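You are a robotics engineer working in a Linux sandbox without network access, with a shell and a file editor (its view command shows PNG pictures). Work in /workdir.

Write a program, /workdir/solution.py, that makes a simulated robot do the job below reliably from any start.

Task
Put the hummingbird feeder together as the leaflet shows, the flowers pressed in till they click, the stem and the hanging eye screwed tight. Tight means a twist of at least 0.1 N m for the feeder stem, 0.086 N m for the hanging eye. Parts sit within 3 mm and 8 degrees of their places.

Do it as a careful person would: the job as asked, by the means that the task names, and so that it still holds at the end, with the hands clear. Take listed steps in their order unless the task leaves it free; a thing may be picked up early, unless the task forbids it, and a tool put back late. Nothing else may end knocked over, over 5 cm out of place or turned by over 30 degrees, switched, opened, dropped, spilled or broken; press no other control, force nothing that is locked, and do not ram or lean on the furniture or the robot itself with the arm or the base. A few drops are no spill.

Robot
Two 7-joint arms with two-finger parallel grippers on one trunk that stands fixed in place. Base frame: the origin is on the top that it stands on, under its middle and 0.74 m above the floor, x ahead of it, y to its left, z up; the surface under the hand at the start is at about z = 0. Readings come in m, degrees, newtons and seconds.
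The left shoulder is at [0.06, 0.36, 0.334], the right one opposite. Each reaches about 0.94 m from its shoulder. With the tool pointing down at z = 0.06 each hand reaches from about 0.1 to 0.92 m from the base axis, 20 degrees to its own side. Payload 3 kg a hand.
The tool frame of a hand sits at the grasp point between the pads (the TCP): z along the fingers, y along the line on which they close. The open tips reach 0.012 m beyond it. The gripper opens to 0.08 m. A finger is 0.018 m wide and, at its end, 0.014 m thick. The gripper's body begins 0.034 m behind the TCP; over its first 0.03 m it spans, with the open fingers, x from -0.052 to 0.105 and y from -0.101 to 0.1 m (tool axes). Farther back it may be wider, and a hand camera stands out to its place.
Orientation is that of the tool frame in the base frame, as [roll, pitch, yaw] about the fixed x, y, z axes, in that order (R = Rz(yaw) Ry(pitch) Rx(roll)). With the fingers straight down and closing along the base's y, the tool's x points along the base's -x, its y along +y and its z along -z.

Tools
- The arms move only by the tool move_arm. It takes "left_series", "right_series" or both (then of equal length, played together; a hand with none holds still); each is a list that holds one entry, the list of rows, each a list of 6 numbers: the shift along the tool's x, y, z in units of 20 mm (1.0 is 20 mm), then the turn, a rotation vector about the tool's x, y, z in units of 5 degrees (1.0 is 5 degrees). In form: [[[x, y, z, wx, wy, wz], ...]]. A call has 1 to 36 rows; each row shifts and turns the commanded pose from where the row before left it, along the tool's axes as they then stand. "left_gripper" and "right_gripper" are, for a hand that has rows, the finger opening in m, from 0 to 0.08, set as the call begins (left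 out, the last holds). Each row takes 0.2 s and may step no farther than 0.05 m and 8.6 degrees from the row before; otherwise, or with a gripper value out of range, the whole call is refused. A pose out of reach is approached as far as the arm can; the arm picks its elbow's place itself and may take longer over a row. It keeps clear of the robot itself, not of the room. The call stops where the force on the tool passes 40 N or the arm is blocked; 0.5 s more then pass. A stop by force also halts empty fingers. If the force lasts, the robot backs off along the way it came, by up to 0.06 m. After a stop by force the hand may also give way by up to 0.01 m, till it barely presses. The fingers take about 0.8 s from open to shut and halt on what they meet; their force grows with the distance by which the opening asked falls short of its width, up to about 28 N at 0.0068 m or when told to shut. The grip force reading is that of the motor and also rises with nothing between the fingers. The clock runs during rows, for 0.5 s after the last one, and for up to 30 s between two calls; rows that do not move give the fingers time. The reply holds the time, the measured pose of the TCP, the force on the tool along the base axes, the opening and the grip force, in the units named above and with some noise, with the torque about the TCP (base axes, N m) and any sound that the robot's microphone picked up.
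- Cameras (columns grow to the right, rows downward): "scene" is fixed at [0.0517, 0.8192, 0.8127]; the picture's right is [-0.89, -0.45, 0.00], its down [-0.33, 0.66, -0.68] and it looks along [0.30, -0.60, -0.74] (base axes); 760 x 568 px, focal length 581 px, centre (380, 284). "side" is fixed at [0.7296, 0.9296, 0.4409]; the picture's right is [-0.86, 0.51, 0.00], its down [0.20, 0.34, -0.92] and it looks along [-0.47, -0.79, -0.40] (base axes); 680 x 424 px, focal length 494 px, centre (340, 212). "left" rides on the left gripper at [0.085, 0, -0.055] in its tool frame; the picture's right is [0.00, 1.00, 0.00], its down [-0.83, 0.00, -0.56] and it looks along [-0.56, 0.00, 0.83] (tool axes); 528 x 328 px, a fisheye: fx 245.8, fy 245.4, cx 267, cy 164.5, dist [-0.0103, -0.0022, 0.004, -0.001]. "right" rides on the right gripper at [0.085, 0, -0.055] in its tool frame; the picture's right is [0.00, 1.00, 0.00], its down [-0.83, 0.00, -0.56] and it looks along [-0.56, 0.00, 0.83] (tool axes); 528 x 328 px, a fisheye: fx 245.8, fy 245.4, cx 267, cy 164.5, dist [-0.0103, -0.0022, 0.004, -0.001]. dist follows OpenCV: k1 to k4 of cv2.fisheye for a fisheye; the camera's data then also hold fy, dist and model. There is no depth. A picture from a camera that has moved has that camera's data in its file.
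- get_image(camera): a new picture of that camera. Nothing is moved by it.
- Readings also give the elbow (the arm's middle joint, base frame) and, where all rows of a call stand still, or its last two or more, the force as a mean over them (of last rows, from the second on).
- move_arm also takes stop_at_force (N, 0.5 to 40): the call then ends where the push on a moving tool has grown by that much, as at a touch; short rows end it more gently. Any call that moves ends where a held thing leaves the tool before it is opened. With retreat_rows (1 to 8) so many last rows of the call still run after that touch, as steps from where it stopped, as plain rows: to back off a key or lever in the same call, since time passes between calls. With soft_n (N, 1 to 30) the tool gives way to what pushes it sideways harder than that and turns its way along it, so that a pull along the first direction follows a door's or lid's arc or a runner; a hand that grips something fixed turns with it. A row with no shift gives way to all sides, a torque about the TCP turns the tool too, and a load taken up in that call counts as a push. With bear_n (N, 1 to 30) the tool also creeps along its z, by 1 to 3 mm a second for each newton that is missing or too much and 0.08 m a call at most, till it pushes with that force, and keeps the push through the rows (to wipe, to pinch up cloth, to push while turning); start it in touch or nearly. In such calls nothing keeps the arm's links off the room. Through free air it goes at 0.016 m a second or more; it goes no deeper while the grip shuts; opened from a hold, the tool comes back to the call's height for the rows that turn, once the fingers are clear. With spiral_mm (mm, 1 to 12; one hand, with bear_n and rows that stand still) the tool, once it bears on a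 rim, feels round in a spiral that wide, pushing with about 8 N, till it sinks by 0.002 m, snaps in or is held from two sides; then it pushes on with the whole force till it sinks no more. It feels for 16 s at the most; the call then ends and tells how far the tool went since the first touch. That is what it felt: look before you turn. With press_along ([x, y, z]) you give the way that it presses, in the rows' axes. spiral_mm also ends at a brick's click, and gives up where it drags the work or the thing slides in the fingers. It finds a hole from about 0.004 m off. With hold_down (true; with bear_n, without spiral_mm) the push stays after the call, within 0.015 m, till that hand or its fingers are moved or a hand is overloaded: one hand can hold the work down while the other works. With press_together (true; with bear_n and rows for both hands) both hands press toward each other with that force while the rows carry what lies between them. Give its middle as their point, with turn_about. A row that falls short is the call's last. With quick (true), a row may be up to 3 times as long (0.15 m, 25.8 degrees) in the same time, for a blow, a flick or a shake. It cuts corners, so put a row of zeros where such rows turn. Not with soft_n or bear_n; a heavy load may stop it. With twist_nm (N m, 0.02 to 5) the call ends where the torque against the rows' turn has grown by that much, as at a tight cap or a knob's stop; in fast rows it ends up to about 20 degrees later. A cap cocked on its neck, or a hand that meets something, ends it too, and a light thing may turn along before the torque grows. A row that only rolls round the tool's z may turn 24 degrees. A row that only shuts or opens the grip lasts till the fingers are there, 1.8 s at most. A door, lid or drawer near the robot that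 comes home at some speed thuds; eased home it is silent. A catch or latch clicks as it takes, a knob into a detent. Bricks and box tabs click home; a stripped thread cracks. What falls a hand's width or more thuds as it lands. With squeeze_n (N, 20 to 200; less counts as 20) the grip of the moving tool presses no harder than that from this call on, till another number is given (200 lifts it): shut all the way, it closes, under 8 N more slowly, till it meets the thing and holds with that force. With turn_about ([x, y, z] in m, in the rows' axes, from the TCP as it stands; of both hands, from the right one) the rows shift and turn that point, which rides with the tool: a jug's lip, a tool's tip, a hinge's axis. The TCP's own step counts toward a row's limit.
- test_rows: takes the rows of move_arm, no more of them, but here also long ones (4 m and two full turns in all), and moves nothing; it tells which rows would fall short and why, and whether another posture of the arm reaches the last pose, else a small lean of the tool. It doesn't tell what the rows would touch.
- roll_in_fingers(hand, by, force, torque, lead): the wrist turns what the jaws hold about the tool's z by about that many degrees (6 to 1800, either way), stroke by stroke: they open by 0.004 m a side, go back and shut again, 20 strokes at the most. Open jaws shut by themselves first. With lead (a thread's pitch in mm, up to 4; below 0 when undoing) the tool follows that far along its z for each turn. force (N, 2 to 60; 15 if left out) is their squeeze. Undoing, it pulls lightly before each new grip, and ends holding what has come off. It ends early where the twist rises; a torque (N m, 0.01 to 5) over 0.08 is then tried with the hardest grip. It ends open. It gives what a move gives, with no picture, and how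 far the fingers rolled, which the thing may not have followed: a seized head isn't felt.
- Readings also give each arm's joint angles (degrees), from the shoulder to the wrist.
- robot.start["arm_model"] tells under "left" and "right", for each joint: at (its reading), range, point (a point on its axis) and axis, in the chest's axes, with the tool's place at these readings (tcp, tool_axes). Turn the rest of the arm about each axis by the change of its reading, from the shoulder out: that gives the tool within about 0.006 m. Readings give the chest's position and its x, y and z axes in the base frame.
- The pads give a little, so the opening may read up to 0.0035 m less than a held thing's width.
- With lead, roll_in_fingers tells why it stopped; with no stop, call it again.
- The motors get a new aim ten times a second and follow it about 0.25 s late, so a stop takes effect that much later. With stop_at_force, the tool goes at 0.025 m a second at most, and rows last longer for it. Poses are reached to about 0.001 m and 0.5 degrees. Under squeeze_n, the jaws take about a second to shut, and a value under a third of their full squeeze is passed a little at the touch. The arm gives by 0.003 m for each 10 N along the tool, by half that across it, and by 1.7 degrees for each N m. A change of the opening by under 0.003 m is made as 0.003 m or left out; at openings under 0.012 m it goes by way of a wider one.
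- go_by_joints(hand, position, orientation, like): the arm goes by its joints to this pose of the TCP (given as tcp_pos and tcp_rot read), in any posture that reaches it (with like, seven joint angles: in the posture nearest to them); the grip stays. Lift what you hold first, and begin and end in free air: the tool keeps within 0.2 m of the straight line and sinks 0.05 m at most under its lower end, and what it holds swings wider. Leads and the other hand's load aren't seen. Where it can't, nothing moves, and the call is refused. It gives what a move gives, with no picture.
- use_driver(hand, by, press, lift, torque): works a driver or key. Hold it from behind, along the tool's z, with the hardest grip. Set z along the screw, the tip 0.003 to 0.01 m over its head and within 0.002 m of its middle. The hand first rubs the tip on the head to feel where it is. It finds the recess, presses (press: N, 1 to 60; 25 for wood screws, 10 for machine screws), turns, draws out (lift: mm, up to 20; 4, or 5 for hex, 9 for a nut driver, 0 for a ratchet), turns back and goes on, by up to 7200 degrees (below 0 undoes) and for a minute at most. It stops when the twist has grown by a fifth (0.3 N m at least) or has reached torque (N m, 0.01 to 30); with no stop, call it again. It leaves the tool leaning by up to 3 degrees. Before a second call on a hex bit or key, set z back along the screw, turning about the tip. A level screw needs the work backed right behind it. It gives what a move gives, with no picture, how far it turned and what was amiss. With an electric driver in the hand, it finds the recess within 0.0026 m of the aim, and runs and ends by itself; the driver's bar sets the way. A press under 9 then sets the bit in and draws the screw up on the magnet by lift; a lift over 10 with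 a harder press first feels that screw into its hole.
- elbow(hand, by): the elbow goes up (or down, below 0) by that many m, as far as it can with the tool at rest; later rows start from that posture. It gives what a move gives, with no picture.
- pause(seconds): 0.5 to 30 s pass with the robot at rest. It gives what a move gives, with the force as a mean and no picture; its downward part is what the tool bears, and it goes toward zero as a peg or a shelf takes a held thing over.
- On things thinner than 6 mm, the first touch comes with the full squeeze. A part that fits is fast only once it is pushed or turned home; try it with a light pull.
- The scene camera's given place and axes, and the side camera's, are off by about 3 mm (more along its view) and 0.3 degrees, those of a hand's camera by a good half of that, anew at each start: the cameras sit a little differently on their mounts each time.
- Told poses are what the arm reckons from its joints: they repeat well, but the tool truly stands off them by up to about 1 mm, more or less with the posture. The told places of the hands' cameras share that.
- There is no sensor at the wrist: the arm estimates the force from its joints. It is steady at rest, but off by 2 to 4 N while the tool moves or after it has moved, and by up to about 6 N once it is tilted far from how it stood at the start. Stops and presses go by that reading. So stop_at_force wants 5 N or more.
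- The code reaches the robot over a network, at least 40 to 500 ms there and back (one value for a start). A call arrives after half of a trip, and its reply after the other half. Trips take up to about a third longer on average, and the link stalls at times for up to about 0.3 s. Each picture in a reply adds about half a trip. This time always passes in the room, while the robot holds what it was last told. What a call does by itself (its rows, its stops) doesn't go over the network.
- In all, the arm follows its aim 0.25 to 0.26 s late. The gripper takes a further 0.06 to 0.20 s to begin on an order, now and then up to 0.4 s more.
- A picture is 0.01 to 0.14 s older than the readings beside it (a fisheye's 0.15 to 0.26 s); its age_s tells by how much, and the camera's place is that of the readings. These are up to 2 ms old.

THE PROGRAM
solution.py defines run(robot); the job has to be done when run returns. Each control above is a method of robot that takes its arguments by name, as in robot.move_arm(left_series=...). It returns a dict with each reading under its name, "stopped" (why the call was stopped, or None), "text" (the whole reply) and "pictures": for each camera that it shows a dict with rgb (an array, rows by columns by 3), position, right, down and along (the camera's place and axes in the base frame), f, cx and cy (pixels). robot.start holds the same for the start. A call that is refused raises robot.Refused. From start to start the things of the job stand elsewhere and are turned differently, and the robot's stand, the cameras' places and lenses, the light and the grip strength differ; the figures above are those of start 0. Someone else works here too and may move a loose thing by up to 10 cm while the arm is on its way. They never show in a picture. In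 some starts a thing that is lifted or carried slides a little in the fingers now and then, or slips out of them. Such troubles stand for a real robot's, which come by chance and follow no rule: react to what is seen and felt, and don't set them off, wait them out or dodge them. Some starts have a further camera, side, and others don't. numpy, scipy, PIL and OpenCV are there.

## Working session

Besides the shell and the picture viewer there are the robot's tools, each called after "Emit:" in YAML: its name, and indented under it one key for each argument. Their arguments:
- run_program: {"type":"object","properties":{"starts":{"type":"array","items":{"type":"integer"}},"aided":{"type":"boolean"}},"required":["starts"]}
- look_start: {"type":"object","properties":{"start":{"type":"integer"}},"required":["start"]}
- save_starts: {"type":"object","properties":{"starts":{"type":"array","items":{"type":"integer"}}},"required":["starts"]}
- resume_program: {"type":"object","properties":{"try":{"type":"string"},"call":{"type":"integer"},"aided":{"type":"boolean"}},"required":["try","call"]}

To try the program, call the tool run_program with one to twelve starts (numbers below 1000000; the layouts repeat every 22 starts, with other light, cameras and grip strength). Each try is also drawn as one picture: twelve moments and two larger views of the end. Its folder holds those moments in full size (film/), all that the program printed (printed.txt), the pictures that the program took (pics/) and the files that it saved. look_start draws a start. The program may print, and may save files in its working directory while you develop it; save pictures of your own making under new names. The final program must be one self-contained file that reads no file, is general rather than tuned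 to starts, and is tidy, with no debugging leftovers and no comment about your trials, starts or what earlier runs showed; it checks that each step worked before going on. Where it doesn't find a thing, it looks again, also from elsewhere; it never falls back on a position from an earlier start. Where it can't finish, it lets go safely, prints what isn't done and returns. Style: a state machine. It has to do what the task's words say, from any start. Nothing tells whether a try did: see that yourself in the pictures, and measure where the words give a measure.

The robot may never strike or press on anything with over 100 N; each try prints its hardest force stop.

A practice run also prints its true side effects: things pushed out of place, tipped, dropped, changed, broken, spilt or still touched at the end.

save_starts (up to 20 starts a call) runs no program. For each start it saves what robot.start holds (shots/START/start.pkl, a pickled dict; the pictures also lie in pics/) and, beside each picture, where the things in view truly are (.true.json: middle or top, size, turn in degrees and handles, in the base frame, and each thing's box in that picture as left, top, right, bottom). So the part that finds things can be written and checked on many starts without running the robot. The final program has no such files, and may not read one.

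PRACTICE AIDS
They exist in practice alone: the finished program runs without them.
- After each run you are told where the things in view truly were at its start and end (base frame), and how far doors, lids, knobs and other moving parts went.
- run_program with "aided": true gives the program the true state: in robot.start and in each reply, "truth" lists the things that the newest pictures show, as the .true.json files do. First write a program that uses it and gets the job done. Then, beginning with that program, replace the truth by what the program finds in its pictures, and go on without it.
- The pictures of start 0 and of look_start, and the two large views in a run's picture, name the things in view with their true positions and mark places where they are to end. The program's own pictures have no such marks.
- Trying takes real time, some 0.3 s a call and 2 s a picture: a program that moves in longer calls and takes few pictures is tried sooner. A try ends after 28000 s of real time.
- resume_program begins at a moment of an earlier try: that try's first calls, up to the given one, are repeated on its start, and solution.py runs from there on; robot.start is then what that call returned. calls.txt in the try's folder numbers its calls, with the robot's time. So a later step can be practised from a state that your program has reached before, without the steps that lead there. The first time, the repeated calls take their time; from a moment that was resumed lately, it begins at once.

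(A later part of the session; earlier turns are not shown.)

```bash
cd /workdir; ls; wc -l src/*; cat tmp/build.sh
```

```text
__pycache__
pics
runs
shots
solution.py
src
start0
tmp
   128 src/a_head.py
   105 src/b_kin.py
   212 src/c_shapes.py
   268 src/d_vision.py
   155 src/e_room.py
   152 src/f_plan.py
   151 src/g_parts.py
   294 src/h_find.py
   233 src/i_world.py
   101 src/k_arms.py
   134 src/m_rig.py
   334 src/n_choose.py
   586 src/p_job.py
  2853 total
#!/bin/bash
# usage: build.sh [extra files] -> solution.py ; SNAP="try call" embeds the state saved at that call
cd /workdir; cat src/[a-y]_*.py "$@" > solution.py
if [ -n "$SNAP" ]; then python - $SNAP >> solution.py <<'PY'
import sys,pickle,zlib,base64
f=open(f'/workdir/runs/{sys.argv[1]}/events.pkl','rb'); got=None
try:
    while True:
        n,tag,b=pickle.load(f)
        if n==int(sys.argv[2]) and tag.startswith('state') and (len(sys.argv)<4 or sys.argv[3] in tag) and got is None: got=(tag,b)
except EOFError: pass
print('SNAP =',(int(sys.argv[2]),base64.b64encode(zlib.compress(got[1])).decode())); print(got[0],file=sys.stderr)
PY
fi
python -m py_compile solution.py && wc -l solution.py
```

```bash
cd /workdir; cat src/a_head.py src/b_kin.py src/c_shapes.py
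```

```text
"""Assembles the hummingbird feeder of the leaflet with two arms and their hand cameras."""
import copy
from enum import Enum, auto
from functools import lru_cache
from itertools import product

import cv2
import numpy as np
from scipy import ndimage
from scipy.linalg import block_diag
from scipy.spatial import ConvexHull
from scipy.spatial.transform import Rotation

HANDS = ("left", "right")
OTHER = {"left": "right", "right": "left"}
UP = np.array([0.0, 0.0, 1.0])
MM = 0.001


class Setback(Exception):
    """A step did not work out; the state machine decides what to try next."""


class NoWay(Setback):
    """An arm did not get to the posture that was planned; the state can plan again."""


# --------------------------------------------------------------------------------------------
# Poses (4 x 4 matrices; metres and degrees)
# --------------------------------------------------------------------------------------------

def unit(v):
    v = np.asarray(v, float)
    return v / np.maximum(np.linalg.norm(v, axis=-1, keepdims=True), 1e-12)


def pose(position=(0, 0, 0), rotation=np.eye(3)):
    T = np.eye(4)
    T[:3, :3] = rotation
    T[:3, 3] = position
    return T


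def shift(x=0.0, y=0.0, z=0.0):
    return pose((x, y, z))


def turn(axis, degrees):
    """Turn about x, y or z (0, 1, 2); an array of angles gives a stack of poses."""
    a = np.radians(degrees)
    T = np.zeros(np.shape(a) + (4, 4))
    i, j = (axis + 1) % 3, (axis + 2) % 3
    T[..., axis, axis] = T[..., 3, 3] = 1.0
    T[..., i, i] = T[..., j, j] = np.cos(a)
    T[..., j, i] = np.sin(a)
    T[..., i, j] = -np.sin(a)
    return T


def inv(T):
    out = np.zeros_like(T)
    out[..., :3, :3] = np.swapaxes(T[..., :3, :3], -1, -2)
    out[..., :3, 3] = -np.einsum("...ij,...j->...i", out[..., :3, :3], T[..., :3, 3])
    out[..., 3, 3] = 1.0
    return out


def apply(T, points):
    return np.asarray(points, float) @ np.swapaxes(T[..., :3, :3], -1, -2) + (
        T[:3, 3] if T.ndim == 2 else T[..., None, :3, 3])


def moved(T, by):
    """The pose shifted along the base axes."""
    return pose(by) @ T


def wound(T, axis, degrees):
    """The pose turned clockwise about the vertical through a point."""
    return pose(axis) @ turn(2, -degrees) @ pose(-axis) @ T


def nudge(step):
    """The pose of a small step: three shifts, then a rotation vector in radians."""
    return pose(step[:3], Rotation.from_rotvec(step[3:6]).as_matrix())


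def rotvec(R):
    return Rotation.from_matrix(R).as_rotvec()


def roll_pitch_yaw(T):
    yaw = heading(T[:3, 0])
    R = turn(2, -yaw) @ T
    return [heading((R[1, 1], -R[1, 2])), heading((R[0, 0], -R[2, 0])), yaw]


def angle(a, b):
    return np.degrees(np.arccos(np.clip(np.sum(unit(a) * unit(b), axis=-1), -1, 1)))


def gap_between(A, B):
    """Distance (m) and angle (degrees) between two poses."""
    return (np.linalg.norm(A[:3, 3] - B[:3, 3]),
            np.degrees(np.linalg.norm(rotvec(A[:3, :3].T @ B[:3, :3]))))


def blend(A, B, share):
    R = A[:3, :3] @ Rotation.from_rotvec(share * rotvec(A[:3, :3].T @ B[:3, :3])).as_matrix()
    return pose(A[:3, 3] + share * (B[:3, 3] - A[:3, 3]), R)


def heading(v):
    return np.degrees(np.arctan2(v[1], v[0]))


def wrap(degrees, period=360.0):
    return (degrees + period / 2) % period - period / 2


def frame(position, z, y):
    """The pose with this z axis and a y axis as near to y as can be."""
    z = unit(z)
    x = unit(np.cross(y, z))
    return pose(position, np.stack([x, np.cross(z, x), z], axis=1))


DOWN = turn(1, 180.0)


# --------------------------------------------------------------------------------------------
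# Arm kinematics (joint angles as they are read, in degrees; the left arm mirrors the right)
# --------------------------------------------------------------------------------------------

SHOULDER = np.array([0.06, -0.36, 0.334])
UPPER_ARM, ELBOW_OFFSET, FOREARM, WRIST_OFFSET, WRIST_TO_TCP = 0.316, 0.0825, 0.384, 0.088, 0.207
JOINT_RANGE = np.array([[-164, 164], [-99, 99], [-164, 164], [6, 174], [-164, 164], [-33, 179],
                        [-209, 119]], float)
JOINT_SIGN = np.array([1, 1, 1, -1, 1, -1, 1.0])
JOINT_ZERO = np.array([0, 0, 0, 0, 0, 180, 0.0])
LINKS = [pose(SHOULDER), turn(0, -90), turn(0, 90) @ shift(z=UPPER_ARM),
         shift(ELBOW_OFFSET) @ turn(0, 90), shift(-ELBOW_OFFSET) @ turn(0, -90) @ shift(z=FOREARM),
         turn(0, 90), shift(WRIST_OFFSET) @ turn(0, 90)]
FLANGE = shift(z=WRIST_TO_TCP) @ turn(2, 180)
MIRROR = np.diag([1.0, -1.0, 1.0, 1.0])


def sided(hand, T):
    return MIRROR @ T @ MIRROR if hand == "left" else T


def link_frames(hand, joints):
    """The frames of the seven links and of the tool, shape (..., 8, 4, 4)."""
    q = np.asarray(joints, float) * JOINT_SIGN + JOINT_ZERO
    T, frames = np.eye(4), []
    for i, link in enumerate(LINKS):
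        T = T @ link @ turn(2, q[..., i])
        frames.append(T)
    frames.append(T @ FLANGE)
    return sided(hand, np.stack(frames, axis=-3))


def tool_pose(hand, joints):
    return link_frames(hand, joints)[..., 7, :, :]


def postures(hand, T, margin=4.0, step=4.0):
    """All the joint angles that put the tool at T, sampled along the last joint."""
    T = sided(hand, T)
    q7 = np.arange(JOINT_RANGE[6, 0] + margin, JOINT_RANGE[6, 1] - margin, step)
    wrist = T @ inv(FLANGE) @ turn(2, -q7) @ inv(LINKS[6])
    v = apply(inv(wrist), SHOULDER[None])[:, 0]
    upper, lower = np.hypot(UPPER_ARM, ELBOW_OFFSET), np.hypot(FOREARM, ELBOW_OFFSET)
    cosine = (upper ** 2 + lower ** 2 - np.sum(v * v, axis=1)) / (2 * upper * lower)
    q4 = (np.arccos(np.clip(cosine, -1, 1)) - np.pi - np.arctan2(ELBOW_OFFSET, UPPER_ARM)
          - np.arctan2(ELBOW_OFFSET, FOREARM))
    ux = ELBOW_OFFSET * (1 - np.cos(q4)) - UPPER_ARM * np.sin(q4)
    uy = ELBOW_OFFSET * np.sin(q4) - UPPER_ARM * np.cos(q4) - FOREARM
    ok = np.tile((np.abs(cosine) < 1) & (np.abs(v[:, 2]) < np.abs(ux)), 2)
    q5 = np.arcsin(np.clip(v[:, 2] / ux, -1, 1))
    q5 = np.concatenate([q5, np.pi - q5])[ok]
    q7, q4, ux, uy, v, wrist = (np.concatenate([a, a])[ok] for a in (q7, q4, ux, uy, v, wrist))
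    q6 = np.arctan2(uy, ux * np.cos(q5)) - np.arctan2(v[:, 1], v[:, 0])
    q4, q5, q6 = np.degrees([q4, q5, q6])
    R = wrist @ inv(LINKS[3] @ turn(2, q4) @ LINKS[4] @ turn(2, q5) @ LINKS[5] @ turn(2, q6))
    found = []
    for s in (1, -1):
        q1 = np.degrees(np.arctan2(s * R[:, 1, 2], s * R[:, 0, 2]))
        q2 = s * np.degrees(np.arccos(np.clip(R[:, 2, 2], -1, 1)))
        q3 = np.degrees(np.arctan2(s * R[:, 2, 1], -s * R[:, 2, 0]))
        found.append(np.stack([q1, q2, q3, -q4, wrap(q5), wrap(180 - q6), q7], axis=1))
    found = np.concatenate(found)
    found = found[joint_margin(found) > margin]
    return found[elbow_is_up(found)]


def elbow_is_up(joints):
    """Whether the elbow stands well above the line from the shoulder to the wrist."""
    points = link_frames("right", joints)[..., :3, 3] - SHOULDER
    elbow, line = points[..., 3, :], unit(points[..., 5, :])
    return unit(elbow - line * np.sum(elbow * line, axis=-1, keepdims=True))[..., 2] > 0.55


def joint_margin(joints):
    return np.minimum(joints - JOINT_RANGE[:, 0], JOINT_RANGE[:, 1] - joints).min(axis=-1)


def jacobian(hand, frames):
    """Tool shift (m) and turn (radians) for a radian of each joint."""
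    axes = frames[..., :7, :3, 2] * (JOINT_SIGN * (-1 if hand == "left" else 1))[:, None]
    levers = frames[..., 7:, :3, 3] - frames[..., :7, :3, 3]
    return np.swapaxes(np.concatenate([np.cross(axes, levers), axes], axis=-1), -1, -2)


def follow(hand, joints, poses):
    """The joint angles with which the arm tracks these tool poses; None where it cannot."""
    track = []
    q = np.array(joints, float)
    for T in poses:
        for _ in range(6):
            frames = link_frames(hand, q)
            error = np.concatenate([T[:3, 3] - frames[7, :3, 3],
                                    rotvec(T[:3, :3] @ frames[7, :3, :3].T)])
            if np.abs(error).max() < 2e-4:
                break
            J = jacobian(hand, frames)
            q = q + np.degrees(J.T @ np.linalg.solve(J @ J.T + 1e-5 * np.eye(6), error))
        else:
            return None
        if joint_margin(q) < 1.5 or np.abs(q - (track[-1] if track else joints)).max() > 20:
            return None
        track.append(q)
    return np.array(track)


# --------------------------------------------------------------------------------------------
# Shapes: unions of convex solids, given in mm
# --------------------------------------------------------------------------------------------

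class Solid:
    """A convex body: its corners, its face planes and points along its edges."""

    def __init__(self, corners_mm):
        self.corners = np.asarray(corners_mm, float) * MM
        self.middle = self.corners.mean(axis=0)
        hull = ConvexHull(self.corners)
        self.volume = hull.volume
        self.triangles = self.corners[hull.simplices]
        self.planes = np.unique(hull.equations.round(7), axis=0)
        spacing = max(1.2 * MM, np.ptp(self.corners, axis=0).max() / 60)
        rows = []
        for face, (triangle, neighbours) in enumerate(zip(hull.simplices, hull.neighbors)):
            for k, other in enumerate(neighbours):
                n0, n1 = hull.equations[face, :3], hull.equations[other, :3]
                if other < face or n0 @ n1 > 0.9999:
                    continue
                a, b = self.corners[np.delete(triangle, k)]
                count = max(1, round(np.linalg.norm(b - a) / spacing))
                rows += [(a + (b - a) * (i + 0.5) / count, unit(b - a), n0, n1)
                         for i in range(count)]
        self.edges = np.array(rows)

    def entry(self, origin, rays):
        """How far along each ray (1 is its end) it enters the solid; inf where it misses."""
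        slope = rays @ self.planes[:, :3].T
        slope[np.abs(slope) < 1e-12] = 1e-12
        t = -(self.planes[:, :3] @ origin + self.planes[:, 3]) / slope
        enter = np.where(slope < 0, t, -np.inf).max(axis=1)
        leave = np.where(slope > 0, t, np.inf).min(axis=1)
        return np.where((enter < leave) & (leave > 0), enter, np.inf)

    def distance(self, points):
        """Distance from the solid, never too large; negative inside."""
        return (points @ self.planes[:, :3].T + self.planes[:, 3]).max(axis=-1)

    def surface(self, spacing):
        points = [self.corners]
        for a, b, c in self.triangles:
            n = int(max(np.linalg.norm(b - a), np.linalg.norm(c - a), np.linalg.norm(c - b))
                    / (0.5 * spacing)) + 1
            i, j = np.triu_indices(n + 1)
            points.append(a + np.outer(i / n, b - a) + np.outer((j - i) / n, c - a))
        return thinned(np.concatenate(points), 0.75 * spacing)


def thinned(points, spacing):
    _, first = np.unique(np.floor(points / spacing).astype(int), axis=0, return_index=True)
    return points[np.sort(first)]


def placed(corners, at):
    return corners if at is None else apply(at, corners)


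def box(x, y, z, at=None):
    return Solid(placed(np.array([(a, b, c) for a in x for b in y for c in z], float), at))


def circle(radius, z=0.0, sides=24, centre=(0, 0)):
    a = np.arange(sides) * 2 * np.pi / sides
    r = radius * 2 / (1 + np.cos(np.pi / sides))
    return np.stack([centre[0] + r * np.cos(a), centre[1] + r * np.sin(a), np.full(sides, z)], 1)


def square(side, z, centre=(0, 0)):
    return np.array([(centre[0] + a * side / 2, centre[1] + b * side / 2, z)
                     for a, b in ((1, 1), (-1, 1), (-1, -1), (1, -1))])


def lathe(profile, sides=24, at=None):
    """A convex solid of revolution from (radius, z) pairs."""
    return Solid(placed(np.concatenate([circle(r, z, sides) for r, z in profile]), at))


def loop_edges(corners_mm, normal=UP, closed=True):
    """Points along a polygon that runs anticlockwise round the normal, with their tangent,
    outward direction and that normal."""
    corners = np.asarray(corners_mm, float) * MM
    rows = []
    for a, b in list(zip(corners, np.roll(corners, -1, axis=0)))[:None if closed else -1]:
        count = max(1, round(np.linalg.norm(b - a) / (1.2 * MM)))
        skip = 1 if count > 4 else 0
        rows += [(a + (b - a) * (i + 0.5) / count, unit(b - a), np.cross(unit(b - a), normal),
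                  normal) for i in range(skip, count - skip)]
    return np.array(rows)


class Shape:
    """A rigid thing of one colour cue; holes are dark patches on its faces."""

    def __init__(self, cue, solids, holes=(), spacing=3.0, hidden=()):
        self.cue, self.solids = cue, list(solids)
        self.colour = "brass" if cue == "yellow" else cue
        self.holes = np.concatenate(holes) if holes else np.zeros((0, 4, 3))
        self.bodies = self.solids + list(hidden)
        self.corners = np.concatenate([s.corners for s in self.bodies])
        self.middle = np.average([s.middle for s in self.solids], axis=0,
                                 weights=[s.volume ** (2 / 3) for s in self.solids])
        self.radius = np.linalg.norm(self.corners - self.middle, axis=1).max()
        self.edges = np.concatenate([s.edges for s in self.solids])
        self.cloud = np.concatenate([s.surface(spacing * MM) for s in self.bodies])

    def entry(self, origin, rays):
        return np.min([s.entry(origin, rays) for s in self.bodies], axis=0)

    def distance(self, points):
        return np.min([s.distance(points) for s in self.bodies], axis=0)

    def contours(self, eye):
        """What shows from this point: (cue, points, outward directions) of outline and holes."""
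        p, t, n0, n1 = np.moveaxis(self.edges, 1, 0)
        rim = np.sum((eye - p) * n0, axis=1) * np.sum((eye - p) * n1, axis=1) < 0
        p, out = p[rim], unit(np.cross(t[rim], p[rim] - eye))
        out *= np.sign(np.sum(out * (n0 + n1)[rim], axis=1))[:, None]
        rays = p + 1.0 * MM * out - eye
        free = np.all([np.isinf(s.entry(eye, rays)) for s in self.solids], axis=0)
        free &= self.entry(eye, rays) > 1
        found = [(self.cue, p[free], out[free])]
        if len(self.holes):
            p, t, side, normal = np.moveaxis(self.holes, 1, 0)
            out = unit(np.cross(t, p - eye))
            out *= np.sign(np.sum(out * side, axis=1))[:, None]
            free = (angle(eye - p, normal) < 68) & (self.entry(eye, p + MM * normal - eye) > 1)
            found.append(("dark", p[free], out[free]))
        return found


QUARTERS = [turn(2, a) for a in (0, 90, 180, 270)]

PERCH_PEG, PERCH_TOP, PERCH_BAR_X, PERCH_BAR_Z = 18.2, 35.8, 30.0, 23.0
PERCH = Shape("red", [
    Solid(np.concatenate([square(6, 0), square(8.3, 1.8), square(8.3, PERCH_PEG)])),
    box((-6.1, 6.1), (-6.1, 6.1), (PERCH_PEG, PERCH_TOP)),
    box((6, PERCH_BAR_X), (-2.9, 2.9), (PERCH_BAR_Z - 2.9, PERCH_BAR_Z + 2.9)),
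    lathe([(2.9, -22), (2.9, 22)], 12, shift(PERCH_BAR_X, 0, PERCH_BAR_Z) @ turn(0, 90))])

FLOWER_PEG, FLOWER_DISC, FLOWER_TOP = 10.5, 13.0, 24.0
PETAL = np.array([(x, s * y, z) for x, y in ((0, 3), (10.2, 6.4), (14.4, 2.6), (15.3, 0.9))
                  for s in (-1, 1) for z in (FLOWER_PEG, FLOWER_DISC)])
FLOWER = Shape("yellow", [
    lathe([(3, 0), (4, 1.5), (4, FLOWER_PEG)], 16),
    lathe([(6.7, FLOWER_DISC), (6.7, FLOWER_TOP - 1), (5.7, FLOWER_TOP)], 16),
    *(Solid(apply(turn(2, a), PETAL)) for a in range(0, 360, 60))],
    [loop_edges(circle(1.8, FLOWER_TOP, 10))])

EYE_NUT, EYE_RING_Z, EYE_RING_RADIUS = 14.5, 25.4, 11.0
RING_PIECE = np.concatenate([apply(turn(1, a), circle(2.1, 0, 8, (EYE_RING_RADIUS, 0)))
                             for a in (-11.25, 11.25)])
EYE = Shape("brass", [
    lathe([(12, 0), (12, EYE_NUT - 0.7), (11.3, EYE_NUT)]),
    *(Solid(apply(shift(z=EYE_RING_Z) @ turn(1, a), RING_PIECE))
      for a in np.arange(-225, 46, 22.5))], [loop_edges(circle(2.7, 0, 14)[::-1], -UP)])

STEM_NUT, STEM_COLLAR, STEM_ROD, STEM_TOP = 16.4, 72.2, 141.8, 150.0
STEM = Shape("brass", [
    lathe([(13, 0), (13, STEM_NUT - 1), (12, STEM_NUT)]),
    lathe([(5.8, STEM_NUT), (5.8, STEM_COLLAR - 3.3)], 16),
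    lathe([(10.7, STEM_COLLAR - 3.3), (10.7, STEM_COLLAR)]),
    lathe([(2.9, STEM_COLLAR), (2.9, STEM_ROD)], 12),
    lathe([(2.5, STEM_ROD), (2.5, STEM_TOP)], 12)])

BEAD_TOP = 18.0
BEAD = Shape("green", [lathe([(8.4, 0), (11.3, 3.5), (12.4, 7), (12.4, 11), (11.3, 14.5),
                              (8.4, BEAD_TOP)])],
             [loop_edges(circle(4.6, BEAD_TOP, 20)), loop_edges(circle(4.6, 0, 20)[::-1], -UP)])

MOAT_RIM, MOAT_TOP = 28.0, 30.0
MOAT = Shape("green", [lathe([(25.2, 0), (26.1, MOAT_RIM)], 36),
                       lathe([(7.8, MOAT_RIM), (7.8, MOAT_TOP)], 16)],
             [loop_edges(circle(23.4, MOAT_RIM, 60)), loop_edges(circle(3.4, MOAT_TOP, 16)),
              loop_edges(circle(7.8, MOAT_TOP, 32)[::-1])], 5)

GUARD_DOME, GUARD_TOP = 28.3, 48.0
GUARD = Shape("red", [lathe([(14.9, GUARD_DOME), (14.9, GUARD_TOP)], 32)],
              [loop_edges(circle(3.5, GUARD_TOP, 16))], 7,
              [lathe([(70, 0), (45, 19), (14, GUARD_DOME - 0.5)], 32)])

COVER_PLATE, COVER_TOP, PORT_RADIUS = 6.1, 22.0, 53.0
COVER = Shape("red", [
    lathe([(76.3, 0), (76.3, COVER_PLATE)], 64), lathe([(17, COVER_PLATE), (17, COVER_TOP)], 32)],
    [loop_edges(square(16.9, COVER_TOP)),
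     *(loop_edges(apply(Q, circle(4.45, COVER_PLATE, 16, (PORT_RADIUS, 0)))) for Q in QUARTERS)], 7)

SOCKET_RADIUS, SOCKET_TOP, BASIN_RIM, POST_TOP, STUD_TOP = 90.1, 28.0, 33.8, 56.0, 64.0
STUD = Shape("brass", [lathe([(2.5, POST_TOP), (2.5, STUD_TOP)], 12)])
BASIN = Shape("pale", [
    lathe([(63, 0), (75.1, BASIN_RIM)], 64),
    *(box((SOCKET_RADIUS - 9, SOCKET_RADIUS + 9), (-9, 9), (0, SOCKET_TOP), Q) for Q in QUARTERS),
    *(box((60, SOCKET_RADIUS - 9), (-3.2, 3.2), (2, SOCKET_TOP - 2), Q) for Q in QUARTERS)],
    [loop_edges(apply(Q, square(8.8, SOCKET_TOP, (SOCKET_RADIUS, 0)))) for Q in QUARTERS], 6,
    [box((-8, 8), (-8, 8), (BASIN_RIM, POST_TOP)), *STUD.solids])

PERCH_SEATS = [Q @ shift(SOCKET_RADIUS, 0, SOCKET_TOP - PERCH_PEG) for Q in QUARTERS]
COVER_AND_PERCHES = Shape("red", [
    Solid(apply(T, solid.corners / MM))
    for T, solids in [(shift(z=BASIN_RIM), COVER.solids), *product(PERCH_SEATS, [PERCH.solids[1:]])]
    for solid in solids], spacing=20)

BLOCK_TOP = 26.0
SOCKET_FLOOR = 6.0
BLOCK = Shape("green", [box((-100, 100), (-140, 140), (0, BLOCK_TOP))], spacing=12)

LEAFLET_DEPTH = 193.0
LEAFLET = Shape("pale", [Solid([(x, y, z) for y in (-210, 210) for x, z in (
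    (0, 0), (0, 4), (150, 265), (155, 265), (LEAFLET_DEPTH, 0))])], spacing=30)
```

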